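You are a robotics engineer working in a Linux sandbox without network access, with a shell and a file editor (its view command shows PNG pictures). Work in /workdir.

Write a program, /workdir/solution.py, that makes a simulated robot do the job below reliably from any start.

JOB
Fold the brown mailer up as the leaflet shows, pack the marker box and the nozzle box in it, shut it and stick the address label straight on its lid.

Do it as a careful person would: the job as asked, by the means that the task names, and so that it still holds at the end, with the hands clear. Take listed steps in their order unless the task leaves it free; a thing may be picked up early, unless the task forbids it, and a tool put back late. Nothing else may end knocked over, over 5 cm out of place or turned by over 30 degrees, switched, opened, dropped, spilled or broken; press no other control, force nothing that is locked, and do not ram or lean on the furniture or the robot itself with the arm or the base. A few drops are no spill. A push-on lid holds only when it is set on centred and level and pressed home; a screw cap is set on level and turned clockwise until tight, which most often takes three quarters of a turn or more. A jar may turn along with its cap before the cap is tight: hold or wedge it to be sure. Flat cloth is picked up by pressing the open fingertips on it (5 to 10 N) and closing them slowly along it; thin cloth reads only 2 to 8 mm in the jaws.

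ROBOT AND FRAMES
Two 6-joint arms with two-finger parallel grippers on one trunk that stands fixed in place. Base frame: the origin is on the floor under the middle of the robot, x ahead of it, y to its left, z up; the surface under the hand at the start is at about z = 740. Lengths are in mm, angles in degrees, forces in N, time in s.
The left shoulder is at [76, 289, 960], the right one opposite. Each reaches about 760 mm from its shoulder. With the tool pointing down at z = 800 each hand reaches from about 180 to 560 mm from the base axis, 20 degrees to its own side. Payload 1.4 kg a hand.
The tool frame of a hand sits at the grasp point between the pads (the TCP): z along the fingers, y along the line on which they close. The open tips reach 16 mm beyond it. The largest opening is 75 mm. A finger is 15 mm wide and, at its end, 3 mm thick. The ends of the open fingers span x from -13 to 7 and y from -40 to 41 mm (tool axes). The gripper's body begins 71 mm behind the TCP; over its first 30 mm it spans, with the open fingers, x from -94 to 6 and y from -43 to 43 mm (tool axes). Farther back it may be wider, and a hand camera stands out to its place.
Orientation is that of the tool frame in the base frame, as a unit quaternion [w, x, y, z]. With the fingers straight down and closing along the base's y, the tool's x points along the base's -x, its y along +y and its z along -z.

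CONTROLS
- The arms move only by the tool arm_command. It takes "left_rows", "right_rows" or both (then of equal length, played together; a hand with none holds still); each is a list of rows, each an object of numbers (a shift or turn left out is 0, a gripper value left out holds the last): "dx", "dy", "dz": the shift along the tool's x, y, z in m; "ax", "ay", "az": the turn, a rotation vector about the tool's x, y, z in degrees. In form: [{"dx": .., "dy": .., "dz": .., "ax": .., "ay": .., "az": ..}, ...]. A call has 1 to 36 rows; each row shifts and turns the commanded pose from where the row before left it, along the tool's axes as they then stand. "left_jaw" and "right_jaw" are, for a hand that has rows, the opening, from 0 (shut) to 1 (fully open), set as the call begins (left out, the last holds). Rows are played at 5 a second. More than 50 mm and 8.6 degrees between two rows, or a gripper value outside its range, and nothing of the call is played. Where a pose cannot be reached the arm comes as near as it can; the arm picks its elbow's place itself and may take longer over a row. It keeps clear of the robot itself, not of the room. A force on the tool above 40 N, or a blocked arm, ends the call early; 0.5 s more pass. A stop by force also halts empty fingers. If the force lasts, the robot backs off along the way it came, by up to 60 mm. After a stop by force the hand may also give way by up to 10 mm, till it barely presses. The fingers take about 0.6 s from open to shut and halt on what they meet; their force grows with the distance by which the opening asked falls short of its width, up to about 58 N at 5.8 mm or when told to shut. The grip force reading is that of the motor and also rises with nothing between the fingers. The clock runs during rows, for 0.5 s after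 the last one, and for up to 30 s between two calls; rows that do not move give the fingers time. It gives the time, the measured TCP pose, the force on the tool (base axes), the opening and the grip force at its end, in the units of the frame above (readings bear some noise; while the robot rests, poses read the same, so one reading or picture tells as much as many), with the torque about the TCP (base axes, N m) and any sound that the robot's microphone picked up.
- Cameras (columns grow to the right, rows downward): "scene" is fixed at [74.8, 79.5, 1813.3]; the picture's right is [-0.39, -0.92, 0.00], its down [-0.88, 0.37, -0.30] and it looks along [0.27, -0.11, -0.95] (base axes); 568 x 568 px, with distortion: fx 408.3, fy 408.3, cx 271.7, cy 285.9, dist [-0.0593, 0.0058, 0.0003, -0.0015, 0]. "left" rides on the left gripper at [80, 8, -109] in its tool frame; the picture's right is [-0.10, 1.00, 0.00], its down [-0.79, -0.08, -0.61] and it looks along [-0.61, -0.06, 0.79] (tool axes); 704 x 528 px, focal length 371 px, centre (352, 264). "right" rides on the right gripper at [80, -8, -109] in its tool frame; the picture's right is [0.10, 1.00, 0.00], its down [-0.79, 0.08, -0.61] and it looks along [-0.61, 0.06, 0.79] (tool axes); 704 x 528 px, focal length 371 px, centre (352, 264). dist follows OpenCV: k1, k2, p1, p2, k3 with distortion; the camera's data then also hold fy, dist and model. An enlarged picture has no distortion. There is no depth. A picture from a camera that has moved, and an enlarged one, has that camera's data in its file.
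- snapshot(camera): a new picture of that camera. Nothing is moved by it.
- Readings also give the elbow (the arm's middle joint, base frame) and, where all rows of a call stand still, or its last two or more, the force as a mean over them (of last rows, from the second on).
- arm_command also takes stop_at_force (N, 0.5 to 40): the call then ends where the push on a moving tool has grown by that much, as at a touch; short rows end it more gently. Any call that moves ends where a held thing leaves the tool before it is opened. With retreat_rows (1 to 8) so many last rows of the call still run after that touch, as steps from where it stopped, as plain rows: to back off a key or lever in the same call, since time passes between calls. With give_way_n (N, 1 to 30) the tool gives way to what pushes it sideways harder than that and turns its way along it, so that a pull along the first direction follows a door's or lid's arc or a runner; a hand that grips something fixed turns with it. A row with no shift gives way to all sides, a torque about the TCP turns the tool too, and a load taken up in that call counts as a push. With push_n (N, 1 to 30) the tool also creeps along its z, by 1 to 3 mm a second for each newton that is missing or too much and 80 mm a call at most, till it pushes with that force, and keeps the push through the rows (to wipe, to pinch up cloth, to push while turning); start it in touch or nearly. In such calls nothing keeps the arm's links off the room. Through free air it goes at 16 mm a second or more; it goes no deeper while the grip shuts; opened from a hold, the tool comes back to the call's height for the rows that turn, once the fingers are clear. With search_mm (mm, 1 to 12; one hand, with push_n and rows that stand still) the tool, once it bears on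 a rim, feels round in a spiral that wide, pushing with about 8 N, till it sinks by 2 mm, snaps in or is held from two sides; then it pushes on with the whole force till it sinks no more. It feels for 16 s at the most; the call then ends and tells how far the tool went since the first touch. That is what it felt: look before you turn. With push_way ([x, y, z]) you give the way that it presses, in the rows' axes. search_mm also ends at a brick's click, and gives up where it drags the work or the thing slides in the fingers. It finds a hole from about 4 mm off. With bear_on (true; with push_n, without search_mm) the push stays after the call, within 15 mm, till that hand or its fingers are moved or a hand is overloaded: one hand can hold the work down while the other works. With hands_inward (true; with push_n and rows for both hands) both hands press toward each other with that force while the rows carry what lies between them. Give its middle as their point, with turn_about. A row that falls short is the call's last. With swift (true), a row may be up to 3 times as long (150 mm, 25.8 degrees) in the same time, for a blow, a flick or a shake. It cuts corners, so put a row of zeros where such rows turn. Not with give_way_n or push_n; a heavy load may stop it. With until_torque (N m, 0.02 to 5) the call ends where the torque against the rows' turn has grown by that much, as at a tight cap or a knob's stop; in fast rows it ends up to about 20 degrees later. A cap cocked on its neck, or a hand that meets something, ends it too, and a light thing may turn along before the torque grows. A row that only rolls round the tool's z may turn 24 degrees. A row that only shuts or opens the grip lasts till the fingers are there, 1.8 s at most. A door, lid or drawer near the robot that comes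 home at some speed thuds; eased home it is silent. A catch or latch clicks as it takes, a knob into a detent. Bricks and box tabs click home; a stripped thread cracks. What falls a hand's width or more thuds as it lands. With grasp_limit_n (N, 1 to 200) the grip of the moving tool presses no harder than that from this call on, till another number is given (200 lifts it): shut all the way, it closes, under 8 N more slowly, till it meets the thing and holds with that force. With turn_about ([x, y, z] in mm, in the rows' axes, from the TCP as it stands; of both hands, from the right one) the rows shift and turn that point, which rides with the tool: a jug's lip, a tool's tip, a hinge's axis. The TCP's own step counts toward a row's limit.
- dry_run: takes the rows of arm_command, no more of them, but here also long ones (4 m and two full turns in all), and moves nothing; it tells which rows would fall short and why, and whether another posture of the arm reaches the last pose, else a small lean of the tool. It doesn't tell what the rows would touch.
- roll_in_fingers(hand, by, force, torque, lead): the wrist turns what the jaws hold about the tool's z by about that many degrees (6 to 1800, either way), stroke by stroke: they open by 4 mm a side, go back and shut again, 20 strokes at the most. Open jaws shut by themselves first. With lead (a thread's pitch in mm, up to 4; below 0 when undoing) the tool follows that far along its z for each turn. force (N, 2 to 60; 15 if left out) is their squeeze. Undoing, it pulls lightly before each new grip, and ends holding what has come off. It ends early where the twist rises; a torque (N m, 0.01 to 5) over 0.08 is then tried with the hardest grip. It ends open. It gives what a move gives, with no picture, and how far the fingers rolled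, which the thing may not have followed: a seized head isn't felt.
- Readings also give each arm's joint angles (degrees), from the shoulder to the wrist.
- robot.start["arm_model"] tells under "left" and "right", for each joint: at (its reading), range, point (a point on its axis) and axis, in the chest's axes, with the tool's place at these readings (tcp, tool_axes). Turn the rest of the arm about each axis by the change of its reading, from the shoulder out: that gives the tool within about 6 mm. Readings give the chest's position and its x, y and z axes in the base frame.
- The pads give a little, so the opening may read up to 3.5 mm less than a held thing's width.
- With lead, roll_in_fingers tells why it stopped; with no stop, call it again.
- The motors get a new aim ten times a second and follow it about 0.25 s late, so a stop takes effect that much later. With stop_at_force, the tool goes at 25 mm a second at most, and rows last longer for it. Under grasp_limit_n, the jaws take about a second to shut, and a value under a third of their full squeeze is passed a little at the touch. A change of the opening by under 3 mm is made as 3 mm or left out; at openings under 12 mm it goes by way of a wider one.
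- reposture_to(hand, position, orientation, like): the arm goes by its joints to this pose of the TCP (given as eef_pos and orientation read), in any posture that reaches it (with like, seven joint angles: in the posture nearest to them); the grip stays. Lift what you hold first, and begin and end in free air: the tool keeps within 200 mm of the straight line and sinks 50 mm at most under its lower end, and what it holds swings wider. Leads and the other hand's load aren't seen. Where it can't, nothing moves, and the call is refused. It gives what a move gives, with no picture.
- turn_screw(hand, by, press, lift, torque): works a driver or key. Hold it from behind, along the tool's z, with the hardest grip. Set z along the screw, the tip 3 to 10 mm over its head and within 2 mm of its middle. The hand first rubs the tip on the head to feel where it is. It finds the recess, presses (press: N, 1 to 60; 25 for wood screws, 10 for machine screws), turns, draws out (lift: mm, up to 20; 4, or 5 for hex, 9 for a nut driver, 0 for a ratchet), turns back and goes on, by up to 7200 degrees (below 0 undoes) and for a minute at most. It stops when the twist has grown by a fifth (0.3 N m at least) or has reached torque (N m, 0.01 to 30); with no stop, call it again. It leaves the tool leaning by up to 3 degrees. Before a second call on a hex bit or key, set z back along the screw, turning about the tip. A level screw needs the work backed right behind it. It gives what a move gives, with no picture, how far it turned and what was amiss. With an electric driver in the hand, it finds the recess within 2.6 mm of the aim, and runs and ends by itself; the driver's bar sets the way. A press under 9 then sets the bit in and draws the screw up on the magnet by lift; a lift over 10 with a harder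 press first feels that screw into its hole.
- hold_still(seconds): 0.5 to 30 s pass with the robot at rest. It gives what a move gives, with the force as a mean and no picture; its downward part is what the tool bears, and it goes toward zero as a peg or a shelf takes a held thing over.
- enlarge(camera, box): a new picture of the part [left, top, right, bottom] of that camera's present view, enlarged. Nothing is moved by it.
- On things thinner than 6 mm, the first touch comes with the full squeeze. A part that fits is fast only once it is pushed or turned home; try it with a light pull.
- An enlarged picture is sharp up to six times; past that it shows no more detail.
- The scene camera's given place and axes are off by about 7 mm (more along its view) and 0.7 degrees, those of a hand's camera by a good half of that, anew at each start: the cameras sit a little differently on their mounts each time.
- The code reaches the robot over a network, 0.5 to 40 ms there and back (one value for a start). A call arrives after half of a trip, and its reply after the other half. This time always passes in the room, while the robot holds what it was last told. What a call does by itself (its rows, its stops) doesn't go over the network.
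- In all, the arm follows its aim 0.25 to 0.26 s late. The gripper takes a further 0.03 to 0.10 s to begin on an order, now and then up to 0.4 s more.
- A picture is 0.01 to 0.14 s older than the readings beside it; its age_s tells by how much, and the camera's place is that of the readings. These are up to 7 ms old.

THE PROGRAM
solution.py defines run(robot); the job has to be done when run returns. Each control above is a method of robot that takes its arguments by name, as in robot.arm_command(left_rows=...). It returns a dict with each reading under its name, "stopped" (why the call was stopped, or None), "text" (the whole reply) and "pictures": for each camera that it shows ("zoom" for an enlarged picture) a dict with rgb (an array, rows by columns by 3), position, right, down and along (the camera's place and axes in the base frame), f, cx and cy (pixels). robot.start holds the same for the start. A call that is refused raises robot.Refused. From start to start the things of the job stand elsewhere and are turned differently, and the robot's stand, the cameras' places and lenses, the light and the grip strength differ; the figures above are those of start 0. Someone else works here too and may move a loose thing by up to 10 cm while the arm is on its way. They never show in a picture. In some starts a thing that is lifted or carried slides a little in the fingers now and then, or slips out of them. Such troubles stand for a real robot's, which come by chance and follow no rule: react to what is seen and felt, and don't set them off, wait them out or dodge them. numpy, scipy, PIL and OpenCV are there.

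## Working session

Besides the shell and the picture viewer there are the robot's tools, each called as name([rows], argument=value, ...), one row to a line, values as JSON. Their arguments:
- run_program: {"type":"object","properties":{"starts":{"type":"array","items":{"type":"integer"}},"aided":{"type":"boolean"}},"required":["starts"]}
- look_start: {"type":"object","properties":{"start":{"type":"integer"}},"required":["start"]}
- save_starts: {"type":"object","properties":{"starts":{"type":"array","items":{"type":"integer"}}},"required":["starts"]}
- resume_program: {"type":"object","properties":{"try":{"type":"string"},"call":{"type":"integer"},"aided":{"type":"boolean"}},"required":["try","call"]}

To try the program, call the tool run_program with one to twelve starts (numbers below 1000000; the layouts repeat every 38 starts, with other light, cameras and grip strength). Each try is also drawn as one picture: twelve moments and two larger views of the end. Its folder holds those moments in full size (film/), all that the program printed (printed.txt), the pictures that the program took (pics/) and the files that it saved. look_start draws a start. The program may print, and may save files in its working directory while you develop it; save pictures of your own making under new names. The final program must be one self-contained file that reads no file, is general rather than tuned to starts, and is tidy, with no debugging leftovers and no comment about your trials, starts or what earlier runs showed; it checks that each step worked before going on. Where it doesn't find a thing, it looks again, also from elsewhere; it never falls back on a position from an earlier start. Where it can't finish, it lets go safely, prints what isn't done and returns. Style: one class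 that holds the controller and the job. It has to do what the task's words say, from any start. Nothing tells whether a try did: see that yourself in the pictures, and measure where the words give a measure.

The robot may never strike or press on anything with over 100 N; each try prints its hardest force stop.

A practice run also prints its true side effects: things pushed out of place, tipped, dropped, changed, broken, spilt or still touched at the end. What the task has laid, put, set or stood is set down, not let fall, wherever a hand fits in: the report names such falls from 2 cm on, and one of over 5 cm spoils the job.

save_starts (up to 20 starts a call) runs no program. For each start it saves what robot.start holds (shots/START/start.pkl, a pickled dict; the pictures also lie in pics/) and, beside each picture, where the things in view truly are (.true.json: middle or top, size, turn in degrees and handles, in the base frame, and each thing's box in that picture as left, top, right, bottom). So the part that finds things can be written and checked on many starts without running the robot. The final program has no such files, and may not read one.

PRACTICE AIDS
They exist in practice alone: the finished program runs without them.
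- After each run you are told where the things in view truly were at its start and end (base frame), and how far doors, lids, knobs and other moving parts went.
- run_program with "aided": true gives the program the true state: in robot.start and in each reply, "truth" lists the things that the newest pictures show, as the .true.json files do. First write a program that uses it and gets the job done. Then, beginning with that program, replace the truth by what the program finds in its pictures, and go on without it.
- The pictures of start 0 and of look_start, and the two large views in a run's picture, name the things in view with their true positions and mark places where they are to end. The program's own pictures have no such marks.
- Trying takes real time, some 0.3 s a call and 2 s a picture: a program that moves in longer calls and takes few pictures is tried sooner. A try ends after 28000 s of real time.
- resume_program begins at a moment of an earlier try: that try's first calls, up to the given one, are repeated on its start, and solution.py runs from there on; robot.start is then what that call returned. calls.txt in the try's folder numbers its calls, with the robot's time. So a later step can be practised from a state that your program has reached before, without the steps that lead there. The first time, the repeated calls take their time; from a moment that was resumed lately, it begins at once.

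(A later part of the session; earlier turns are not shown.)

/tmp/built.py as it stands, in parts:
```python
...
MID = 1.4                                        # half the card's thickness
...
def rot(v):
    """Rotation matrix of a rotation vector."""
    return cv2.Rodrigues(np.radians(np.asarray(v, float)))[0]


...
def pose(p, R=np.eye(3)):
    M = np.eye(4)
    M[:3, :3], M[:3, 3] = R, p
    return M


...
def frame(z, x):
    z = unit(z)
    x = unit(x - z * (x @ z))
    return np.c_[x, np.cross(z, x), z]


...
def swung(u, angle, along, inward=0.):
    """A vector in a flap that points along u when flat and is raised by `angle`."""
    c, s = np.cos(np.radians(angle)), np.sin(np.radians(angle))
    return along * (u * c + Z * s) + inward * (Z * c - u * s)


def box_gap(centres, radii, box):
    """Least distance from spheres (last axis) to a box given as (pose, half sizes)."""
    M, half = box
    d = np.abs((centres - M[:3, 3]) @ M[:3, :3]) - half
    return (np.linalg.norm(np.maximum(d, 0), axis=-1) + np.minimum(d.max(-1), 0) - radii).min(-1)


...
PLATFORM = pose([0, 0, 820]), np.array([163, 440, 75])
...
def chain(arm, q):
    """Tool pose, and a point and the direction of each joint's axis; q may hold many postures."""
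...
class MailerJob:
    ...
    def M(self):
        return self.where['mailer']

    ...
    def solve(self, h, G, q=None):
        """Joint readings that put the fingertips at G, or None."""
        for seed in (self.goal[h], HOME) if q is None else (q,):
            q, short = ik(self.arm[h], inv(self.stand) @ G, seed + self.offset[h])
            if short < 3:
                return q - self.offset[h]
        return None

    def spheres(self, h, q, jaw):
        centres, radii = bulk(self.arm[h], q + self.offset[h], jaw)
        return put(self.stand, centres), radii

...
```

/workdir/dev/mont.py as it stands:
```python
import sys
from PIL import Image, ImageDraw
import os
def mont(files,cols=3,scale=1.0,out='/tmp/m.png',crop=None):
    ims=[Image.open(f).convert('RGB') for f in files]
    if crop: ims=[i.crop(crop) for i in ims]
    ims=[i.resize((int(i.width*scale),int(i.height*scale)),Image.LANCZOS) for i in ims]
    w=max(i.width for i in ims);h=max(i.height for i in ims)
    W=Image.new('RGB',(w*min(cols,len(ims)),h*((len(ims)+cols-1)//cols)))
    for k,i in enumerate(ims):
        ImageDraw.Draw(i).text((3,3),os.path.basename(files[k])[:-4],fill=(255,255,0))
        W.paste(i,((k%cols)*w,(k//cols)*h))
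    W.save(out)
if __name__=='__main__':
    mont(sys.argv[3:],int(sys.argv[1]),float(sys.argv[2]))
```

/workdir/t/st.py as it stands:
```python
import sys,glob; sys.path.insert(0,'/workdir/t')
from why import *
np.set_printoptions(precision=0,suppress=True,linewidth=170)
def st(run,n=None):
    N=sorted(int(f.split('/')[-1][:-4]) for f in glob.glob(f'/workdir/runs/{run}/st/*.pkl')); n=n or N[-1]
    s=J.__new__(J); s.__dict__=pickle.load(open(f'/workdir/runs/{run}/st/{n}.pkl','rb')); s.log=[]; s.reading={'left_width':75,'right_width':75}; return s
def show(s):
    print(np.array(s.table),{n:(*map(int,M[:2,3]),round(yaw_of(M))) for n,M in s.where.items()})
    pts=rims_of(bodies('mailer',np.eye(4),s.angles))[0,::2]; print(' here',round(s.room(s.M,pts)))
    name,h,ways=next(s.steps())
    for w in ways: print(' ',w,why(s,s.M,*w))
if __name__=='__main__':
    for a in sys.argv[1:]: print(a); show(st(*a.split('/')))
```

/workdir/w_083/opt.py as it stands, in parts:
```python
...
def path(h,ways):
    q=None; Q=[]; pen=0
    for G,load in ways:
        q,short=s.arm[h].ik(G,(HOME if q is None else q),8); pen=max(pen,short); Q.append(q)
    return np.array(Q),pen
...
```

```bash
cd /workdir; export OPENBLAS_NUM_THREADS=1; grep -nE "^ *(231|259|260|263) " runs/085_start166/calls.txt | cut -c1-600; head -3 runs/085_start166/calls.txt | cut -c1-300; cat > /tmp/q.py <<'E'
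import sys; sys.path.insert(0,'/workdir/t')
from st import *
np.set_printoptions(precision=1)
s=st('085_start166',248); h='right'; print(s.arm[h].range, s.offset[h], s.arm[h].points)
g=1
for wall in (74,81,86):
  for high in (50,13,0):
    up=swung(-Y,wall,1); p=np.array([g*89.9,-56.4,MID])+up*(38+high)+X*28
    G=s.M@pose(p,frame(-up,rot(up*g*20)@X*-g)); q=s.solve(h,G); c,r=s.spheres(h,q,32)
    print(wall,high,q,q+s.offset[h],G[:3,3],'plat',box_gap(c,r,PLATFORM).round(), 'J', chain(s.arm[h],q+s.offset[h])[1][[2,3,4]].round().tolist())
E
python /tmp/q.py; ls runs/085_start166/film | head -20
```

```text
231:231 386.3 s arm_command
259:259 430.9 s arm_command
260:260 431.6 s arm_command
263:263 433.8 s arm_command
1 3.0 s arm_command
2 5.3 s arm_command
3 5.3 s enlarge
[[-148.  173.]
 [ -88.  118.]
 [   2.  175.]
 [ -88.   88.]
 [   2.  178.]
 [-118.  118.]] [-0.6  0.4  1.  -2.1 -0.2  0.1] [[  60.  -300.   919.1]
 [  79.4 -295.   960. ]
 [ 127.9 -282.4 1219.2]
 [ 371.4 -219.3 1238.9]
 [ 410.  -209.4 1165.1]
 [ 371.8 -219.  1129.6]]
74 50 [ -1.3   8.4 129.6  28.2  87.3  60.3] [ -1.9   8.8 130.7  26.1  87.1  60.4] [ 370.7 -263.1  826. ] plat 88.0 J [[121.0, -302.0, 1221.0], [325.0, -309.0, 1073.0], [382.0, -311.0, 1012.0]]
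74 13 [ -1.   15.8 130.7  19.7  87.4  60.6] [ -1.5  16.2 131.8  17.6  87.2  60.8] [ 380.8 -261.7  790.4] plat 86.0 J [[154.0, -303.0, 1214.0], [334.0, -307.0, 1038.0], [391.0, -309.0, 976.0]]
74 0 [ -0.8  18.6 130.8  16.9  87.4  60.7] [ -1.4  19.  131.8  14.8  87.2  60.9] [ 384.4 -261.2  777.9] plat 85.0 J [[166.0, -303.0, 1210.0], [338.0, -307.0, 1025.0], [394.0, -308.0, 963.0]]
81 50 [ -0.3  15.6 118.9  38.7  88.6  61. ] [ -0.9  16.  119.9  36.6  88.4  61.1] [ 381.1 -261.6  828.3] plat 86.0 J [[153.0, -301.0, 1214.0], [366.0, -305.0, 1080.0], [415.0, -306.0, 1012.0]]
81 13 [ -0.1  21.4 120.9  30.8  88.7  61.2] [ -0.7  21.8 122.   28.7  88.4  61.3] [ 386.8 -260.8  791.8] plat 84.0 J [[178.0, -301.0, 1205.0], [371.0, -304.0, 1043.0], [420.0, -304.0, 975.0]]
81 0 [ -0.   23.6 121.4  28.1  88.7  61.2] [ -0.6  24.  122.4  26.   88.4  61.4] [ 388.9 -260.5  778.9] plat 83.0 J [[187.0, -301.0, 1201.0], [373.0, -303.0, 1030.0], [422.0, -304.0, 962.0]]
86 50 [  0.3  21.1 110.8  46.1  89.4  61.5] [ -0.3  21.5 111.9  44.1  89.2  61.7] [ 388.7 -260.6  829.2] plat 84.0 J [[177.0, -301.0, 1206.0], [396.0, -301.0, 1081.0], [439.0, -302.0, 1009.0]]
86 13 [  0.4  25.8 113.7  38.5  89.4  61.6] [ -0.2  26.3 114.7  36.4  89.2  61.7] [ 391.2 -260.2  792.3] plat 82.0 J [[197.0, -300.0, 1197.0], [398.0, -301.0, 1044.0], [441.0, -301.0, 972.0]]
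86 0 [  0.4  27.7 114.4  35.9  89.4  61.6] [ -0.1  28.2 115.4  33.8  89.2  61.8] [ 392.1 -260.1  779.3] plat 81.0 J [[205.0, -300.0, 1193.0], [398.0, -301.0, 1031.0], [441.0, -301.0, 959.0]]
00_0s.png
01_30s.png
02_57s.png
03_85s.png
04_113s.png
05_143s.png
06_196s.png
07_250s.png
08_335s.png
09_423s.png
10_524s.png
11_615s.png
```

View /workdir/runs/085_start166/film.png

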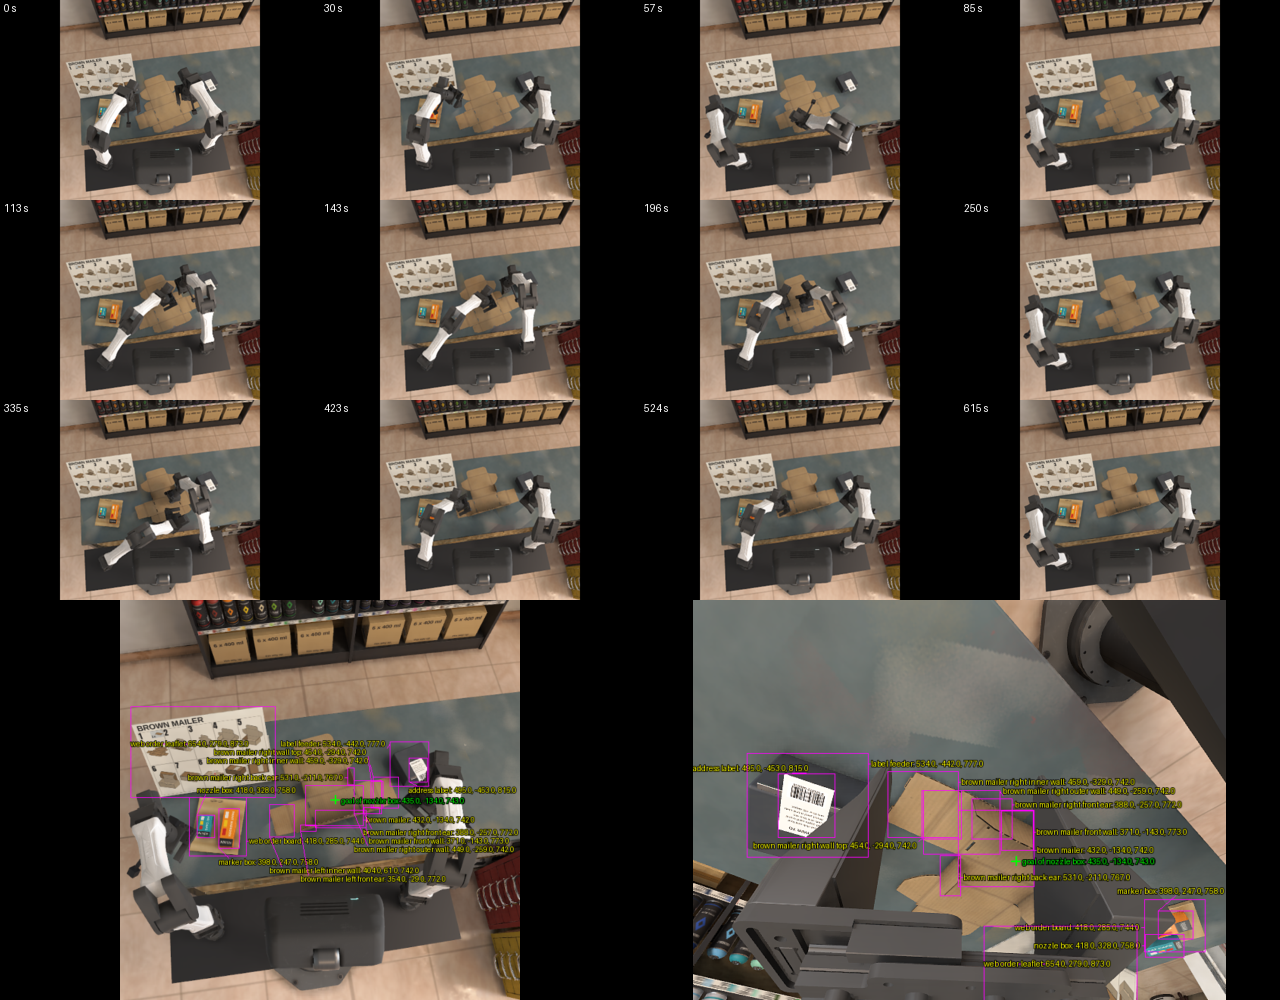

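```bash
cd /workdir; python dev/mont.py 1 1 runs/085_start166/ov/258.jpg runs/085_start166/ov/247.jpg; grep -h "front_ear 1119" runs/085_start1[345]*/log.txt | cut -c1-120; grep -h "look.*step.* fw " runs/085_start1[345]*/log.txt | cut -c1-140
```

```text
     301 front_ear 1119 r at [117.5 -64.6  38.3] lag [0.4 2.1 0.7] w 32.0 lead 1.0 
     351 front_ear 1119 l at [-119.   -65.1   37.8] lag [1.1 2.6 1.1] w 31.6 lead 0.8 
     349 front_ear 1119 r at [117.8 -67.2  37.7] lag [0.1 3.5 1. ] w 31.9 lead 1.0 
     378 front_ear 1119 l at [-117.9  -64.1   36. ] lag [0.  0.5 2.7] w 32.5 lead 0.5 
     260 front_ear 1119 r at [115.5 -64.5  38.9] lag [2.4 2.  0. ] w 32.0 lead 0.9 
     312 front_ear 1119 l at [-117.6  -66.2   36.3] lag [-0.3  3.6  2.6] w 32.2 lead 0.8 
     300 front_ear 1119 r at [116.9 -66.7  36.3] lag [1.  2.9 2.4] w 32.3 lead 1.0 
     329 front_ear 1119 l at [-119.4  -66.9   37.5] lag [1.5 3.1 1.2] w 32.0 lead 0.9 
     292 front_ear 1119 r at [116.1 -64.9  38. ] lag [1.8 2.4 0.9] w 32.0 lead 0.9 
     320 front_ear 1119 l at [-120.3  -64.6   38.8] lag [2.4 2.1 0.1] w 32.0 lead 1.0 
     269 front_ear 1119 r at [117.5 -66.8  38.6] lag [0.4 4.  0.2] w 31.6 lead 1.0 
     298 front_ear 1119 l at [-118.8  -64.6   34.6] lag [0.9 1.8 4.2] w 31.6 lead 0.6 
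     292 front_ear 1119 r at [116.8 -64.5  37.7] lag [1.1 3.  1.4] w 32.2 lead 0.9 
     340 front_ear 1119 l at [-118.6  -63.4   37.6] lag [0.7 1.9 1.5] w 32.2 lead 0.6 
     264 front_ear 1119 r at [116.9 -65.7  36.8] lag [1.  3.6 2.2] w 32.5 lead 0.6 
     308 front_ear 1119 l at [-117.4  -63.2   35.6] lag [-0.5  1.1  3.4] w 32.2 lead 0.6 
     314 front_ear 1119 r at [119.2 -64.5  36.8] lag [-1.3  1.8  2.1] w 32.4 lead 0.5 
     343 front_ear 1119 l at [-118.   -63.7   38.3] lag [0.1 1.  0.6] w 32.1 lead 0.8 
     269 front_ear 1119 r at [120.4 -66.5  35.3] lag [-2.5  2.3  3.3] w 32.2 lead 0.4 
     298 front_ear 1119 l at [-118.7  -65.7   38.1] lag [0.8 1.5 0.4] w 31.5 lead 0.9 
     268 front_ear 1119 r at [115.4 -68.2  37.5] lag [2.5 2.9 0.8] w 32.5 lead 0.9 
     317 front_ear 1119 l at [-120.1  -67.4   37.6] lag [2.2 2.1 0.7] w 31.7 lead 1.0 
  look 287 step slr moved 2 M(430,-116,-76) err (0,0,0.4) 0.83/407 0.90/437 fw 80/81 0.5s
  look 245 step slr moved 8 M(397,-125,-121) err (-0,1,-0.1) 0.87/399 0.88/403 rbe 88/88 fw 0/6 lbe 86/? 0.5s
  look 319 step slr moved 1 M(394,-127,-121) err (0,-0,-0.3) 0.88/480 0.92/501 fw 79/80 0.5s
  look 245 step slr moved 1 M(426,-70,-78) err (0,0,0.6) 0.94/446 0.94/525 fw 80/81 0.5s
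  look 270 step slr moved 6 M(426,-46,-110) err (-0,-1,-0.1) 0.87/420 0.88/436  fw 78/? 0.5s
  look 261 step slr moved 0 M(400,44,-117) err (0,-1,0.7) 0.82/458 0.90/456 fw 80/81 0.5s
  look 239 step slr moved 2 M(419,43,-109) err (-1,-0,0.5) 0.95/471 0.95/472 fw 80/80 0.4s
  look 276 step slr moved 3 M(392,-133,-94) err (1,-1,-0.3) 0.90/519 0.90/517 fw 82/83 0.5s
  look 216 step sr moved 9 M(438,-138,-87) err (2,-0,-0.1) 0.89/209 fw 33/41 0.2s
  look 249 step sr moved 3 M(439,-139,-86) err (1,-1,-0.5) 0.99/278 1.00/281 fw 81/81 0.4s
  look 284 step slr moved 1 M(405,-79,-121) err (0,0,0.1) 0.92/540 0.94/665 fw 80/80 0.5s
  look 255 step slr moved 5 M(428,-105,-111) err (-0,-1,0.1) 0.94/446 0.94/450 fw 78/81 0.5s
  look 254 step slr moved 1 M(406,-46,-70) err (1,-0,-0.4) 0.96/327 0.88/329 fw 76/82 0.5s
  look 283 step slr moved 1 M(406,-47,-70) err (0,0,-0.4) 0.91/343 0.91/343 rfe 84/85 fw 76/82 0.4s
```

View /tmp/m.png

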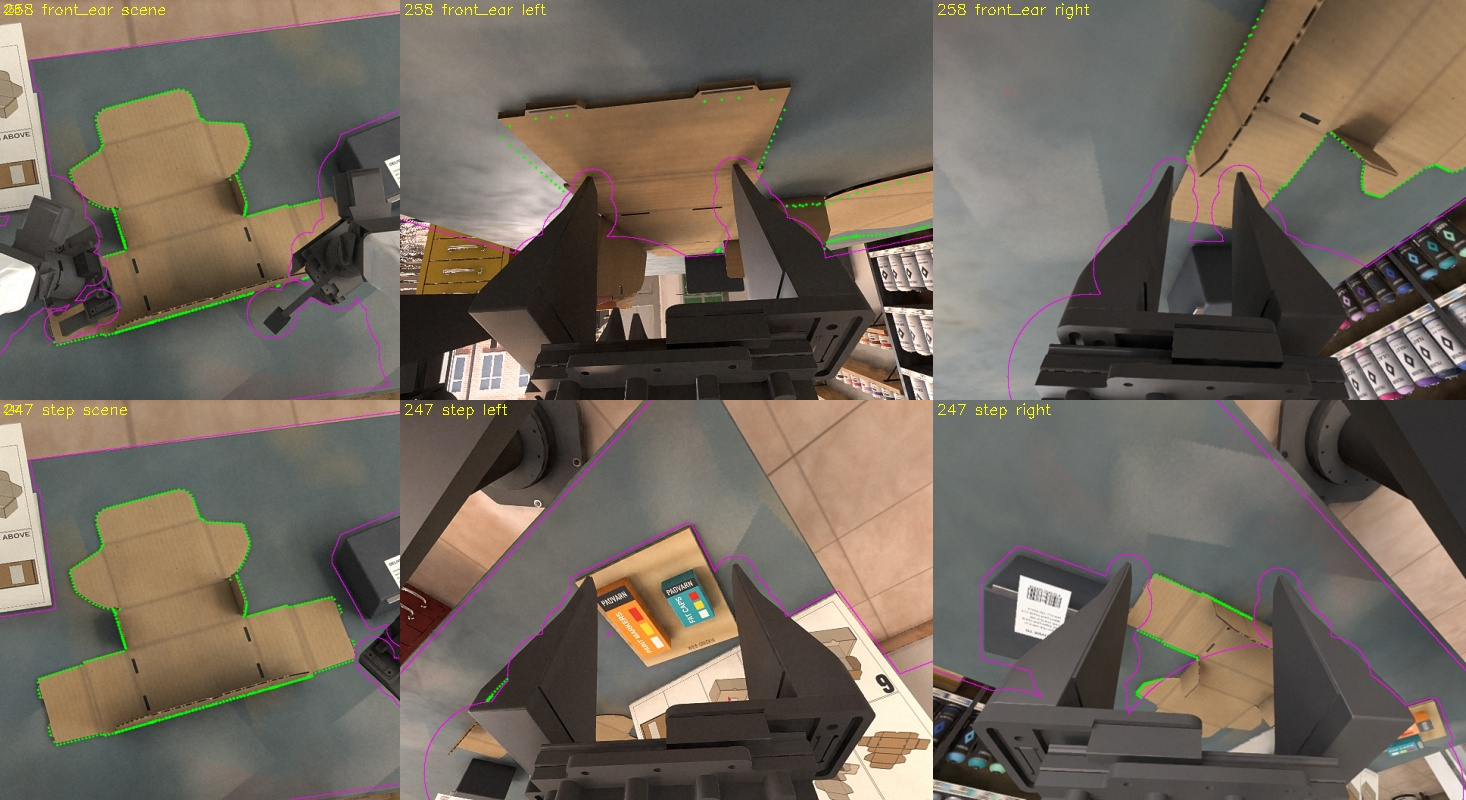

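```bash
cd /workdir; for k in 134 136 137 140 142 143 144 147 148 151; do echo "--- $k"; grep -E "^==|!!|PRINT|>>|way (carry|drag)" runs/085_start$k/log.txt | grep -v "held thing left\|heard: click" | awk '/^==/{h=$0; next} {if(h){print substr(h,1,50); h=""} print substr($0,1,170)}' | grep -v "PRINT Trouble.*missed\|PRINT The" | sed 's/ \[.*\] / /' | tr '\n' '~' | sed 's/~  way/ ->/g' | tr '~' '\n' ; done
```

```text
--- 134
== 55 fold the right back ear t=115 real=221 cpu=1 -> drag (425,-15,-66) right -50 5s
== 122 fold the right back ear t=212 real=426 cpu= -> carry (395,-30,-90) left left back ear 10 1s
== 192 prise up the front wall t=310 real=610 cpu= -> carry (425,-120,-80) right right back ear 10 62s
== 319 fold the left front ear t=531 real=1228 cpu -> carry (395,-30,-90) right front wall 10 1s
== 662 fold the left wing t=1175 real=2772 cpu=120 -> carry (395,0,-90) right front wall 10 0s
== 726 shut the lid t=1292 real=2942 cpu=125 -> carry (410,-60,-75) right front wall 10 40s
  >> 727 right hand out of reach, approached as far as the arm can: row 10 (row 10: joint 4 at its end (1 is at the shoulder); short by 16.0 mm and 5.0 degrees)
  PRINT Trouble while trying to shut the lid: the right arm was stopped: out of reach.
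== 734 shut the lid t=1330 real=3013 cpu=166 -> carry (410,-60,-75) right front wall 10 34s
== 791 stick the label on t=1439 real=3218 cpu=206 -> drag (410,-75,-78) right -50 18s
== 877 DONE t=1611 real=3557 cpu=230
--- 136
== 54 fold the right back ear t=102 real=206 cpu=1 -> drag (395,-120,-100) right -50 1s
== 124 fold the left back ear t=196 real=402 cpu=2 -> carry (380,-120,-95) right right back ear 10 1s
== 190 prise up the front wall t=288 real=586 cpu= -> carry (395,-120,-120) right left back ear 10 53s
== 206 prise up the front wall t=339 real=914 cpu=
  >> 235 stopped in row 2 (left hand): the arm was blocked (hand on something outside); the commanded pose is now the measured one
  PRINT Trouble while trying to prise up the front wall: the left arm was stopped: stopped in row 2 (left hand): the arm was blocked (hand on something outside); the comm
== 320 fold the right front ear t=503 real=1245 cp -> carry (380,-120,-95) right front wall 10 1s
== 466 lock the first side wall t=735 real=1749 cp -> carry (395,-120,-80) right front wall 10 3s
== 634 fold the right wing t=1005 real=2348 cpu=11 -> carry (395,0,-90) right front wall 10 0s
== 817 DONE t=1350 real=3015 cpu=127
--- 137
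== 151 prise up the front wall t=264 real=548 cpu= -> carry (425,-75,-80) right right back ear 10 63s
== 278 fold the left front ear t=495 real=1293 cpu -> carry (395,0,-90) right front wall 10 0s
== 571 fold the left wing t=999 real=2420 cpu=109 -> carry (395,-15,-90) right front wall 10 0s
== 725 DONE t=1320 real=3027 cpu=125
--- 140
== 107 fold the left back ear t=192 real=378 cpu=1 -> carry (395,0,-90) right right back ear 10 0s
== 175 prise up the front wall t=287 real=577 cpu= -> carry (425,-45,-110) right right back ear 10 60s
== 271 fold the right front ear t=455 real=1199 cp -> carry (395,0,-90) right front wall 10 0s
== 474 lock the second side wall t=792 real=1961 c -> carry (395,15,-95) left front wall 10 2s
== 619 fold the left wing t=1022 real=2477 cpu=112 -> carry (395,-15,-90) left front wall 10 0s
== 777 DONE t=1310 real=3027 cpu=128
--- 142
== 151 prise up the front wall t=248 real=515 cpu= -> carry (425,45,-110) left left back ear 10 64s
== 240 fold the right front ear t=412 real=1128 cp -> carry (395,0,-90) left front wall 10 1s
== 438 lock the second side wall t=722 real=1820 c -> carry (395,90,-95) left front wall 10 6s
== 457 lock the second side wall t=749 real=1875 c
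  >> 490 stopped in row 2 (right hand): the force on the tool passed its limit at 40 N (the readings are from after the stop); the commanded pose is now the measured one
== 592 fold the left wing t=967 real=2370 cpu=118 -> carry (395,0,-90) left front wall 10 0s
== 755 DONE t=1253 real=2942 cpu=134
--- 143
== 101 fold the left back ear t=171 real=349 cpu=1 -> carry (395,-135,-95) right right back ear 10 2s
== 163 prise up the front wall t=260 real=521 cpu= -> carry (425,-105,-110) right right back ear 10 51s
== 228 raise the front wall t=375 real=998 cpu=77 -> carry (395,-135,-95) right right back ear 10 2s
== 308 fold the left front ear t=500 real=1233 cpu -> carry (380,-120,-100) right front wall 10 2s
== 419 lock the first side wall t=673 real=1614 cp
  >> 449 stopped in row 2 (left hand): the force on the tool passed its limit at 40 N (the readings are from after the stop); the commanded pose is now the measured one
== 473 lock the second side wall t=760 real=1807 c -> carry (395,0,-90) right front wall 10 1s
== 666 shut the lid t=1078 real=2501 cpu=112 -> carry (395,-30,-90) right front wall 10 88s
== 777 DONE t=1314 real=2946 cpu=212
--- 144
== 98 fold the left back ear t=180 real=360 cpu=19 -> carry (380,-105,-95) right right back ear 10 2s
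== 159 prise up the front wall t=276 real=534 cpu= -> carry (425,-135,-85) right left back ear 10 48s
== 217 raise the front wall t=397 real=1004 cpu=74
  >> 219 left hand out of reach, approached as far as the arm can: row 28 (row 28: the arm can't take that pose from this posture; short by 8.0 mm and 1.0 degrees)
== 279 fold the left front ear t=511 real=1206 cpu -> carry (380,-105,-95) right front wall 10 1s
== 441 lock the second side wall t=792 real=1815 c -> carry (395,0,-90) right front wall 10 1s
== 615 shut the lid t=1123 real=2508 cpu=102 -> carry (410,-30,-80) right front wall 10 35s
== 727 DONE t=1380 real=2936 cpu=148
--- 147
== 55 fold the right back ear t=104 real=219 cpu=1 -> drag (365,-150,-101) right -50 2s
== 123 fold the left back ear t=200 real=418 cpu=2 -> carry (365,-150,-100) right right back ear 10 2s
== 191 prise up the front wall t=294 real=593 cpu= -> carry (395,-75,-120) right right back ear 10 41s
== 285 fold the right front ear t=459 real=1137 cp -> carry (395,-135,-105) right front wall 10 2s
== 503 lock the second side wall t=850 real=2017 c -> carry (395,0,-90) right front wall 10 1s
== 642 fold the right wing t=1064 real=2519 cpu=10 -> carry (395,0,-90) right front wall 10 0s
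== 833 DONE t=1413 real=3102 cpu=121
--- 148
== 157 prise up the front wall t=249 real=518 cpu= -> carry (425,-105,-110) right right back ear 10 60s
== 380 lock the first side wall t=622 real=1592 cp -> carry (380,-45,-85) right front wall 10 3s
== 516 pack the marker box t=842 real=2120 cpu=105
  !! 533 the marker box does not go down into the mailer
  PRINT Trouble while trying to pack the marker box: the marker box does not go down into the mailer.
== 609 fold the right wing t=980 real=2392 cpu=115 -> carry (395,0,-90) right front wall 10 0s
== 792 DONE t=1318 real=3048 cpu=133
--- 151
== 154 prise up the front wall t=254 real=512 cpu= -> carry (410,-45,-70) right right back ear 10 65s
== 284 fold the left front ear t=472 real=1130 cpu -> carry (395,0,-90) right front wall 10 0s
== 401 lock the first side wall t=649 real=1522 cp
  >> 433 stopped in row 14 (right hand): the force on the tool passed its limit at 40 N (the readings are from after the stop); the commanded pose is now the measured one
== 455 lock the second side wall t=737 real=1727 c -> carry (395,-30,-90) right front wall 10 1s
== 671 shut the lid t=1114 real=2617 cpu=119 -> carry (410,-45,-80) right front wall 10 56s
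== 804 DONE t=1384 real=3096 cpu=187
```

```bash
cd /workdir; for k in 134 136 137 140 142 143 144 147 148 151; do echo "--- $k"; grep -E "way side_wall|look.*(wt|iw) |click" runs/085_start$k/log.txt | sed -E 's/ moved.* err \([^)]*\)//; s/[0-9.]+\/[0-9]{3} //g; s/ [0-9.]+s$//; s/ (r|l)ow [0-9?\/]+//g; s/ bw [0-9?\/]+//' | awk '{printf "%s |", $0} END{print ""}' | sed -E 's/ +/ /g' | cut -c1-700; done
```

```text
--- 134
 way side_wall left | >> 459 heard: click, click | look 475 step slr riw 0/0 rwt 0/0 rbe 87/78 lwt 87/86 liw 88/? | way side_wall right | >> 567 heard: click, click | look 585 step slr rwt 87/88 riw 88/90 | look 596 stow slr liw 88/93 | look 619 stow slr liw 88/93 | look 638 hold slr liw 88/93 | look 647 wing slr liw 88/93 | look 680 step slr liw 88/94 | look 685 hold slr liw 88/94 | look 691 wing slr liw 88/94 | look 706 step slr rwing 92/90 lwing 92/90 liw 88/94 | look 725 step slr rwing 92/90 lwing 92/90 liw 88/94 tf 40/? | look 733 step slr liw 88/94 | look 789 step slr 0.19/55 0.20/57 lid 87/80 tf 90/96 liw 88/94 | look 795 hold slr lid 87/80 tf 90/96 liw 88/94 | look 809 step slr lid 8
--- 136
 way side_wall left | >> 521 heard: click, click | look 539 step slr riw -1/0 rwt -1/0 rbe 88/82 lwt 88/? liw 88/? | way side_wall right | look 544 side_wall slr lwt 88/80 liw 88/98 rbe 88/82 | >> 566 heard: click, click | look 586 step slr rwt 87/89 riw 88/89 | look 597 stow slr lwt 88/78 liw | look 622 stow slr lwt 88/78 liw | look 638 take slr lwt 88/78 | look 650 step sl lwt 88/78 | look 654 hold sl lwt 88/78 liw | look 662 wing slr liw lwt 88/78 | look 674 step sl lwing 0/0 rwing 89/87 lwt 88/78 | look 679 hold slr lwt 88/78 liw | look 691 wing slr liw | look 704 step sl rwing 90/87 lwt 88/78 lwing 92/88 | look 724 step sl rwing 90/87 lwing 92/88 lwt 88/78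 tf 40/? | look 729 shut slr lw
--- 137
 way side_wall left | >> 431 heard: click, click | look 448 step sr riw 0/0 rwt 0/0 rbe 88/82 lwt 88/? liw 88/? | way side_wall right | >> 475 heard: click, click | stopped in (right hand): the held thing left the tool; the commanded pose is now the measured one | look 495 step sr rwt 91/88 riw 88/90 | look 664 step slr lid 88/91 liw 88/93 | look 683 lay_label slr liw 88/93 | look 701 step slr lid 89/91 liw 88/93 | look 707 dab slr liw 88/93 | look 720 step slr lid 89/91 liw 88/93 |
--- 140
 way side_wall left | >> 455 heard: click, click | look 473 step slr riw 0/0 rwt 0/0 lwt 88/81 liw 88/? | look 478 take slr lwt 88/81 liw 88/98 | look 491 step slr lwt 88/80 liw 88/98 | way side_wall right | look 496 side_wall slr lwt 88/80 liw 88/98 | >> 518 heard: click, click | stopped in (right hand): the held thing left the tool; the commanded pose is now the measured one | look 539 step slr lwt 88/79 liw 88/99 rwt 87/89 riw 88/? | look 550 stow slr lwt 88/79 liw 88/99 | look 564 step slr lwt 88/79 liw 88/99 | look 579 stow slr lwt 88/79 liw 88/99 | look 589 step slr lwt 88/79 liw 88/99 | look 595 hold slr lwt 88/79 liw 88/99 | look 604 wing slr liw 88/99 lwt 88/79 | look 618 step slr l
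--- 142
 way side_wall left | >> 419 heard: click, click | look 437 step slr riw 0/0 rwt 0/0 lwt 88/87 liw 88/91 | way side_wall right | >> 498 heard: click, click | look 520 step slr liw 88/93 rwt 92/? riw 88/? | look 531 stow slr liw 88/93 | look 543 step slr liw 88/93 | look 557 stow slr liw 88/93 | look 567 step slr liw 88/93 | look 572 hold slr liw 88/93 | look 579 wing slr liw 88/93 | look 591 step slr lwing 0/0 liw 88/93 rwing 92/? | look 596 take slr liw 88/93 | look 611 step slr liw 88/93 | look 616 hold slr liw 88/93 | look 627 wing slr liw 88/93 | look 689 step slr liw 88/93 lid 92/91 | look 709 lay_label lr liw 88/93 | look 731 step slr lid 92/91 liw 88/93 | look 737 dab slr liw 88/93 | 
--- 143
 way side_wall left | >> 454 heard: click, click | look 472 step slr riw 0/0 rwt 0/0 lwt 87/? liw 88/? | way side_wall right | >> 520 heard: click, click | look 540 step slr rwt 87/90 riw 88/? |
--- 144
 way side_wall left | >> 423 heard: click, click | look 440 step sr riw -1/0 rwt -1/0 lwt 88/? liw 88/? | way side_wall right | >> 484 heard: click, click | stopped in (right hand): the held thing left the tool; the commanded pose is now the measured one | look 502 step s rwt 88/90 riw 88/89 |
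--- 147
 way side_wall left | >> 486 heard: click, click | look 502 step slr riw 0/0 rwt 0/0 lwt 87/? liw 88/? | look 507 take slr lwt 87/80 | look 523 step slr lwt 87/80 | way side_wall right | look 528 side_wall slr lwt 87/80 liw 88/98 | >> 570 heard: click, click | look 591 step slr 0.13/55 0.19/82 rwt 88/89 riw 88/89 lwt 87/79 | look 602 stow slr lwt 87/79 liw | look 617 step slr lwt 87/79 | look 630 stow slr lwt 87/79 liw | look 641 step slr lwt 87/79 | look 646 take slr lwt 87/79 | look 657 step slr lwt 87/79 liw | look 662 hold slr lwt 87/79 liw | look 668 wing slr liw lwt 87/79 | look 680 step slr lwing -2/0 rwing 92/89 lwt 87/79 | look 685 hold slr lwt 87/79 liw | look 698 wing slr liw lwt 
--- 148
 way side_wall left | >> 447 heard: click, click | look 465 step slr riw -3/0 rwt 1/0 lwt 88/80 liw 88/? | way side_wall right | look 470 side_wall slr lwt 88/80 liw 88/98 | >> 494 heard: click, click | stopped in (right hand): the held thing left the tool; the commanded pose is now the measured one | look 515 step slr rwt 87/89 riw 88/89 lwt 88/79 | look 529 stow slr lwt 88/79 liw | look 551 step slr lwt 88/79 | look 571 stow slr lwt 88/79 liw | look 585 step slr lwt 88/79 | look 597 stow slr lwt 88/79 liw | look 608 step slr lwt 88/79 | look 613 take slr lwt 88/79 | look 627 step slr lwt 88/79 liw | look 632 hold slr lwt 88/79 liw | look 638 wing slr liw lwt 88/79 | look 650 step slr lwing
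--- 151
 way side_wall right | >> 436 heard: click, click | look 454 step slr liw 0/0 lwt 0/0 rwt 92/88 riw 88/? | way side_wall left | >> 524 heard: click, click | look 542 step slr lwt 88/89 liw 88/? | look 726 hold slr tf rwt 92/87 | look 737 step slr lid 87/91 rwt 92/87 | look 757 lay_label slr rwt 92/87 | look 780 step slr lid 89/91 rwt 92/87 | look 786 dab slr rwt 92/87 | look 799 step slr lid 89/91 rwt 92/86 |
```

```bash
cd /workdir; sed -n '/^== 516/,/^== 609/p' runs/085_start148/log.txt | cut -c1-150 | head -50; sed -n '/^== 206/,/^== 2[5-9]/p' runs/085_start136/log.txt | cut -c1-170 | head -40
```

```text
== 516 pack the marker box t=842 real=2120 cpu=105
  way pack marker box left (1, 10, 0, 0) 0s
  locate 518 marker box l moved 3 0 err (1,-3,0.1) 0.84/76 0.84/76
     519 pack 1292 l at [-302.8  137.7   40. ] lag [-1.6  0.2 -1. ] w 75.0 lead 0.8 
     523 pack 1292 l at [-303.1  136.5   14.1] lag [-1.2  1.4 -0.1] w 75.0 lead 0.9 
  grip 524 l 0 -> 47.1 
     525 carry 1325 l at [-303.4  136.2   58.4] lag [-0.9  1.7  0.6] w 47.1 lead 0.9 
     526 carry 1325 l at [-194.   -19.4   87.3] lag [1.5 1.2 0.7] w 47.1 lead 0.6 
  look 529 stow slr moved 1 M(376,-43,-83) err (-0,0,0.1) 0.93/276 lwt 88/79 liw 88/100 0.3s
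     530 carry 1325 l at [ -2.9 -12.5  83.1] lag [0.4 2.2 2. ] w 47.1 lead 0.8 
     533 stow 1334 l at [-4.5 -1.7 16. ] lag [ 2.1  1.4 -8.1] w 46.7 lead 2.5 
  !! 533 the marker box does not go down into the mailer
     534 lift 602 l at [-6.2 -1.3 75. ] lag [3.7 1.  2.9] w 46.7 lead 1.5 
  PRINT Trouble while trying to pack the marker box: the marker box does not go down into the mailer.
     537 set_down 1345 l at [-306.5  136.5   57.1] lag [2.6 0.7 1.9] w 46.7 lead 0.6 
     538 set_down 1345 l at [-306.3  136.3   49.2] lag [2.3 0.9 1.8] w 46.7 lead 0.8 
     539 set_down 1345 l at [-305.5  134.4   40. ] lag [1.6 2.7 3. ] w 46.7 lead 0.7 
     540 set_down 1345 l at [-305.7  134.5   31.7] lag [1.8 2.7 3.3] w 46.7 lead 0.8 
     541 set_down 1345 l at [-305.2  135.2   24.5] lag [1.3 1.9 2.5] w 46.7 lead 0.7 
     542 set_down 1345 l at [-305.8  134.4   17.1] lag [1.9 2.7 1.9] w 46.7 lead 0.9 
     543 set_down 1345 l at [-305.8  134.5   16.7] lag [ 1.9  2.6 -5.7] w 46.7 lead 1.8 
     544 bear 971 l at [-305.6  134.5   16.7] lag [ 1.7  2.7 -5.7] w 46.7 lead 1.8 
     546 lift 602 l at [-298.1  131.1   70.5] lag [-1.3  0.7  0.1] w 60.7 lead 0.7 
  look 551 step slr moved 24 M(386,-38,-89) err (0,-1,0.3) 0.99/397 lwt 88/79 0.3s
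discover 557 mb [478. 275.] -133 (1,0,-1.0)
== 558 pack the marker box t=902 real=2225 cpu=110
  way pack marker box left (1, 10, 0, 0) 0s
  locate 560 marker box l moved 4 1 err (0,-3,0.0) 0.84/76 0.84/76
     561 pack 1292 l at [-316.3   89.2   39. ] lag [-1.   1.4  0. ] w 74.8 lead 0.9 
     565 pack 1292 l at [-317.9   89.4   13. ] lag [0.6 1.2 1. ] w 74.8 lead 1.0 
  grip 566 l 0 -> 47.1 
     567 carry 1325 l at [-317.2   89.1   57.3] lag [-0.1  1.5  1.7] w 47.1 lead 1.0 
     568 carry 1325 l at [-191.4  -18.8   85.6] lag [-0.1  1.3  1.5] w 47.1 lead 1.0 
  look 571 stow slr moved 1 M(386,-38,-90) err (-0,-0,0.3) 0.91/290 lwt 88/79 liw 88/100 0.2s
     572 carry 1325 l at [ -2.7 -11.4  82. ] lag [1.2 1.9 2.1] w 47.1 lead 0.9 
     576 stow 1334 l at [-3.  -2.3  9.5] lag [ 1.5  2.8 -2.6] w 47.1 lead 1.6 
     578 stow 1337 l at [-20.8 -13.9 103.1] lag [-0.7  0.5 -1. ] w 59.1 lead 1.1 
  locate 579 marker box l moved 4 0 err (-5,1,-0.7) 0.69/62 0.67/60
     580 lift 602 l at [-21.5 -12.8 131.9] lag [-0.1 -0.6  0.1] w 59.1 lead 1.2 
  look 585 step slr moved 8 M(382,-37,-88) err (0,-1,0.1) 0.98/429 lwt 88/79 0.3s
== 586 pack the nozzle box t=944 real=2302 cpu=112
  way pack nozzle box left (1, 10, 0, 0) 0s
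  locate 588 nozzle box l moved 5 0 err (2,-5,1.3) 0.71/41 0.72/42
     589 pack 1292 l at [-366.9   41.5   39.7] lag [-1.5  1.4 -0.7] w 75.0 lead 1.1 
     591 pack 1292 l at [-368.4   41.    13.6] lag [-0.   1.8  0.4] w 75.0 lead 0.8 
  grip 592 l 0 -> 44.9 
     593 carry 1325 l at [-366.9   41.4   59.8] lag [-1.5  1.5 -0.8] w 44.9 lead 0.9 
     594 carry 1325 l at [-190.5  -16.9   89.9] lag [-1.9 -0.9 -1.2] w 44.9 lead 0.8 
  look 597 stow slr moved 1 M(382,-37,-88) err (-0,-0,0.0) 0.89/313 lwt 88/79 liw 88/100 0.3s
     598 carry 1325 l at [ -0.7 -10.7  85.8] lag [-1.6  0.9 -0.1] w 44.9 lead 0.6 
== 206 prise up the front wall t=339 real=914 cpu=79
  way prise left 10 44 0s
  look 211 take slr moved 1 M(391,-122,-119) err (-0,-0,0.0) 0.97/357  0.2s
     212 take 981 r at [88.6 85.1 25.8] lag [1.5 0.9 1.6] w 27.9 lead 0.7 
  grip 217 r 0 -> 2.3 
     218 prise 1053 l at [ -31.8 -108.6   31.5] lag [2.7 4.  4.3] w 74.9 lead 0.9 
     219 prise 1054 r at [88.4 85.9 76.4] lag [1.6 0.1 1. ] w 2.3 lead 1.1 
     220 prise 1055 l at [-28.5 -79.5  30.8] lag [-0.6  0.9  1. ] w 74.9 lead 0.7 
     221 prise 1059 r at [90.5 84.6 49.7] lag [-0.4  1.4  1.7] w 2.3 lead 0.9 
     222 prise 1059 r at [90.7 84.5 41.9] lag [-0.6  1.5  1.5] w 2.3 lead 1.0 
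     223 prise 1059 r at [90.5 84.4 34.7] lag [-0.4  1.6  1.7] w 2.3 lead 1.1 
     224 prise 1059 r at [90.7 84.7 28.3] lag [-0.6  1.3  2.1] w 2.3 lead 0.9 
     226 lift 602 r at [89.9 75.9 83.4] lag [0.6 0.6 1.2] w 24.3 lead 1.0 
  look 230 hold slr moved 2 M(393,-124,-119) err (-1,1,-0.1) tilt 5 0.67/214  0.2s
     231 hold 965 r at [27.   2.5 11.2] lag [1.  2.5 0.8] w 36.3 lead 0.6 
     233 hold 967 r at [32.5  1.4 -2.6] lag [-4.5  3.6  6.6] w 36.1 lead 8.1 
     234 prise 1063 l at [-31.2 -82.4  31.2] lag [2.1 6.9 6.8] w 75.0 lead 6.0 
  >> 235 stopped in row 2 (left hand): the arm was blocked (hand on something outside); the commanded pose is now the measured one
  PRINT Trouble while trying to prise up the front wall: the left arm was stopped: stopped in row 2 (left hand): the arm was blocked (hand on something outside); the comm
     236 lift 602 l at [-42.8 -99.4  94.4] lag [-0.7 -6.2 -5.4] w 74.9 lead 3.0 
     237 lift 602 r at [55.5  6.6 52.7] lag [-5.6  3.7  5.6] w 36.3 lead 1.5 
  look 245 step slr moved 8 M(397,-125,-121) err (-0,1,-0.1) 0.87/399 0.88/403 rbe 88/88 fw 0/6 lbe 86/? 0.5s
== 246 prise up the front wall t=391 real=1033 cpu=81
  way prise left 10 44 0s
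  look 251 take slr moved 0 M(397,-125,-121) err (-0,1,-0.1) 0.98/362 fw 0/6 0.2s
     252 take 981 r at [91.5 84.8 26.5] lag [-1.   1.2  0.8] w 28.2 lead 0.7 
  grip 256 r 0 -> 2.3 
     257 prise 1053 l at [ -30.  -107.1   33.3] lag [0.9 2.4 2.5] w 74.9 lead 0.7 
     258 prise 1054 r at [91.  85.3 76.4] lag [-0.6  0.7  1. ] w 2.3 lead 0.8 
     259 prise 1055 l at [-28.2 -78.2  31.2] lag [-0.9 -0.4  0.6] w 74.9 lead 0.5 
     260 prise 1059 r at [92.2 84.7 49.8] lag [-1.8  1.3  1.6] w 2.3 lead 0.6 
     261 prise 1059 r at [92.4 84.4 41.2] lag [-2.   1.6  2.2] w 2.3 lead 0.6 
     262 prise 1059 r at [91.9 84.  34.7] lag [-1.4  2.   1.7] w 2.3 lead 0.6 
     263 prise 1059 r at [92.5 84.2 29.2] lag [-2.   1.8  1.2] w 2.3 lead 0.7 
     265 lift 602 r at [92.6 75.8 83.5] lag [-1.1  0.7  1.1] w 24.3 lead 0.8 
  look 269 hold slr moved 1 M(396,-125,-121) err (-1,0,-0.4) tilt 4 0.76/244 fw 0/7 0.2s
     270 hold 965 r at [29.3  3.3 10. ] lag [-1.3  1.7  2. ] w 36.3 lead 0.6 
     272 hold 967 r at [35.   1.  -2.5] lag [-7.   4.   6.5] w 36.1 lead 8.1 
     273 prise 1063 l at [-30.5 -76.3  36.3] lag [1.4 0.8 1.7] w 75.0 lead 5.8 
     274 prise 1063 l at [-30.7 -71.1  41.5] lag [1.6 2.2 3.7] w 75.0 lead 6.1 
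```

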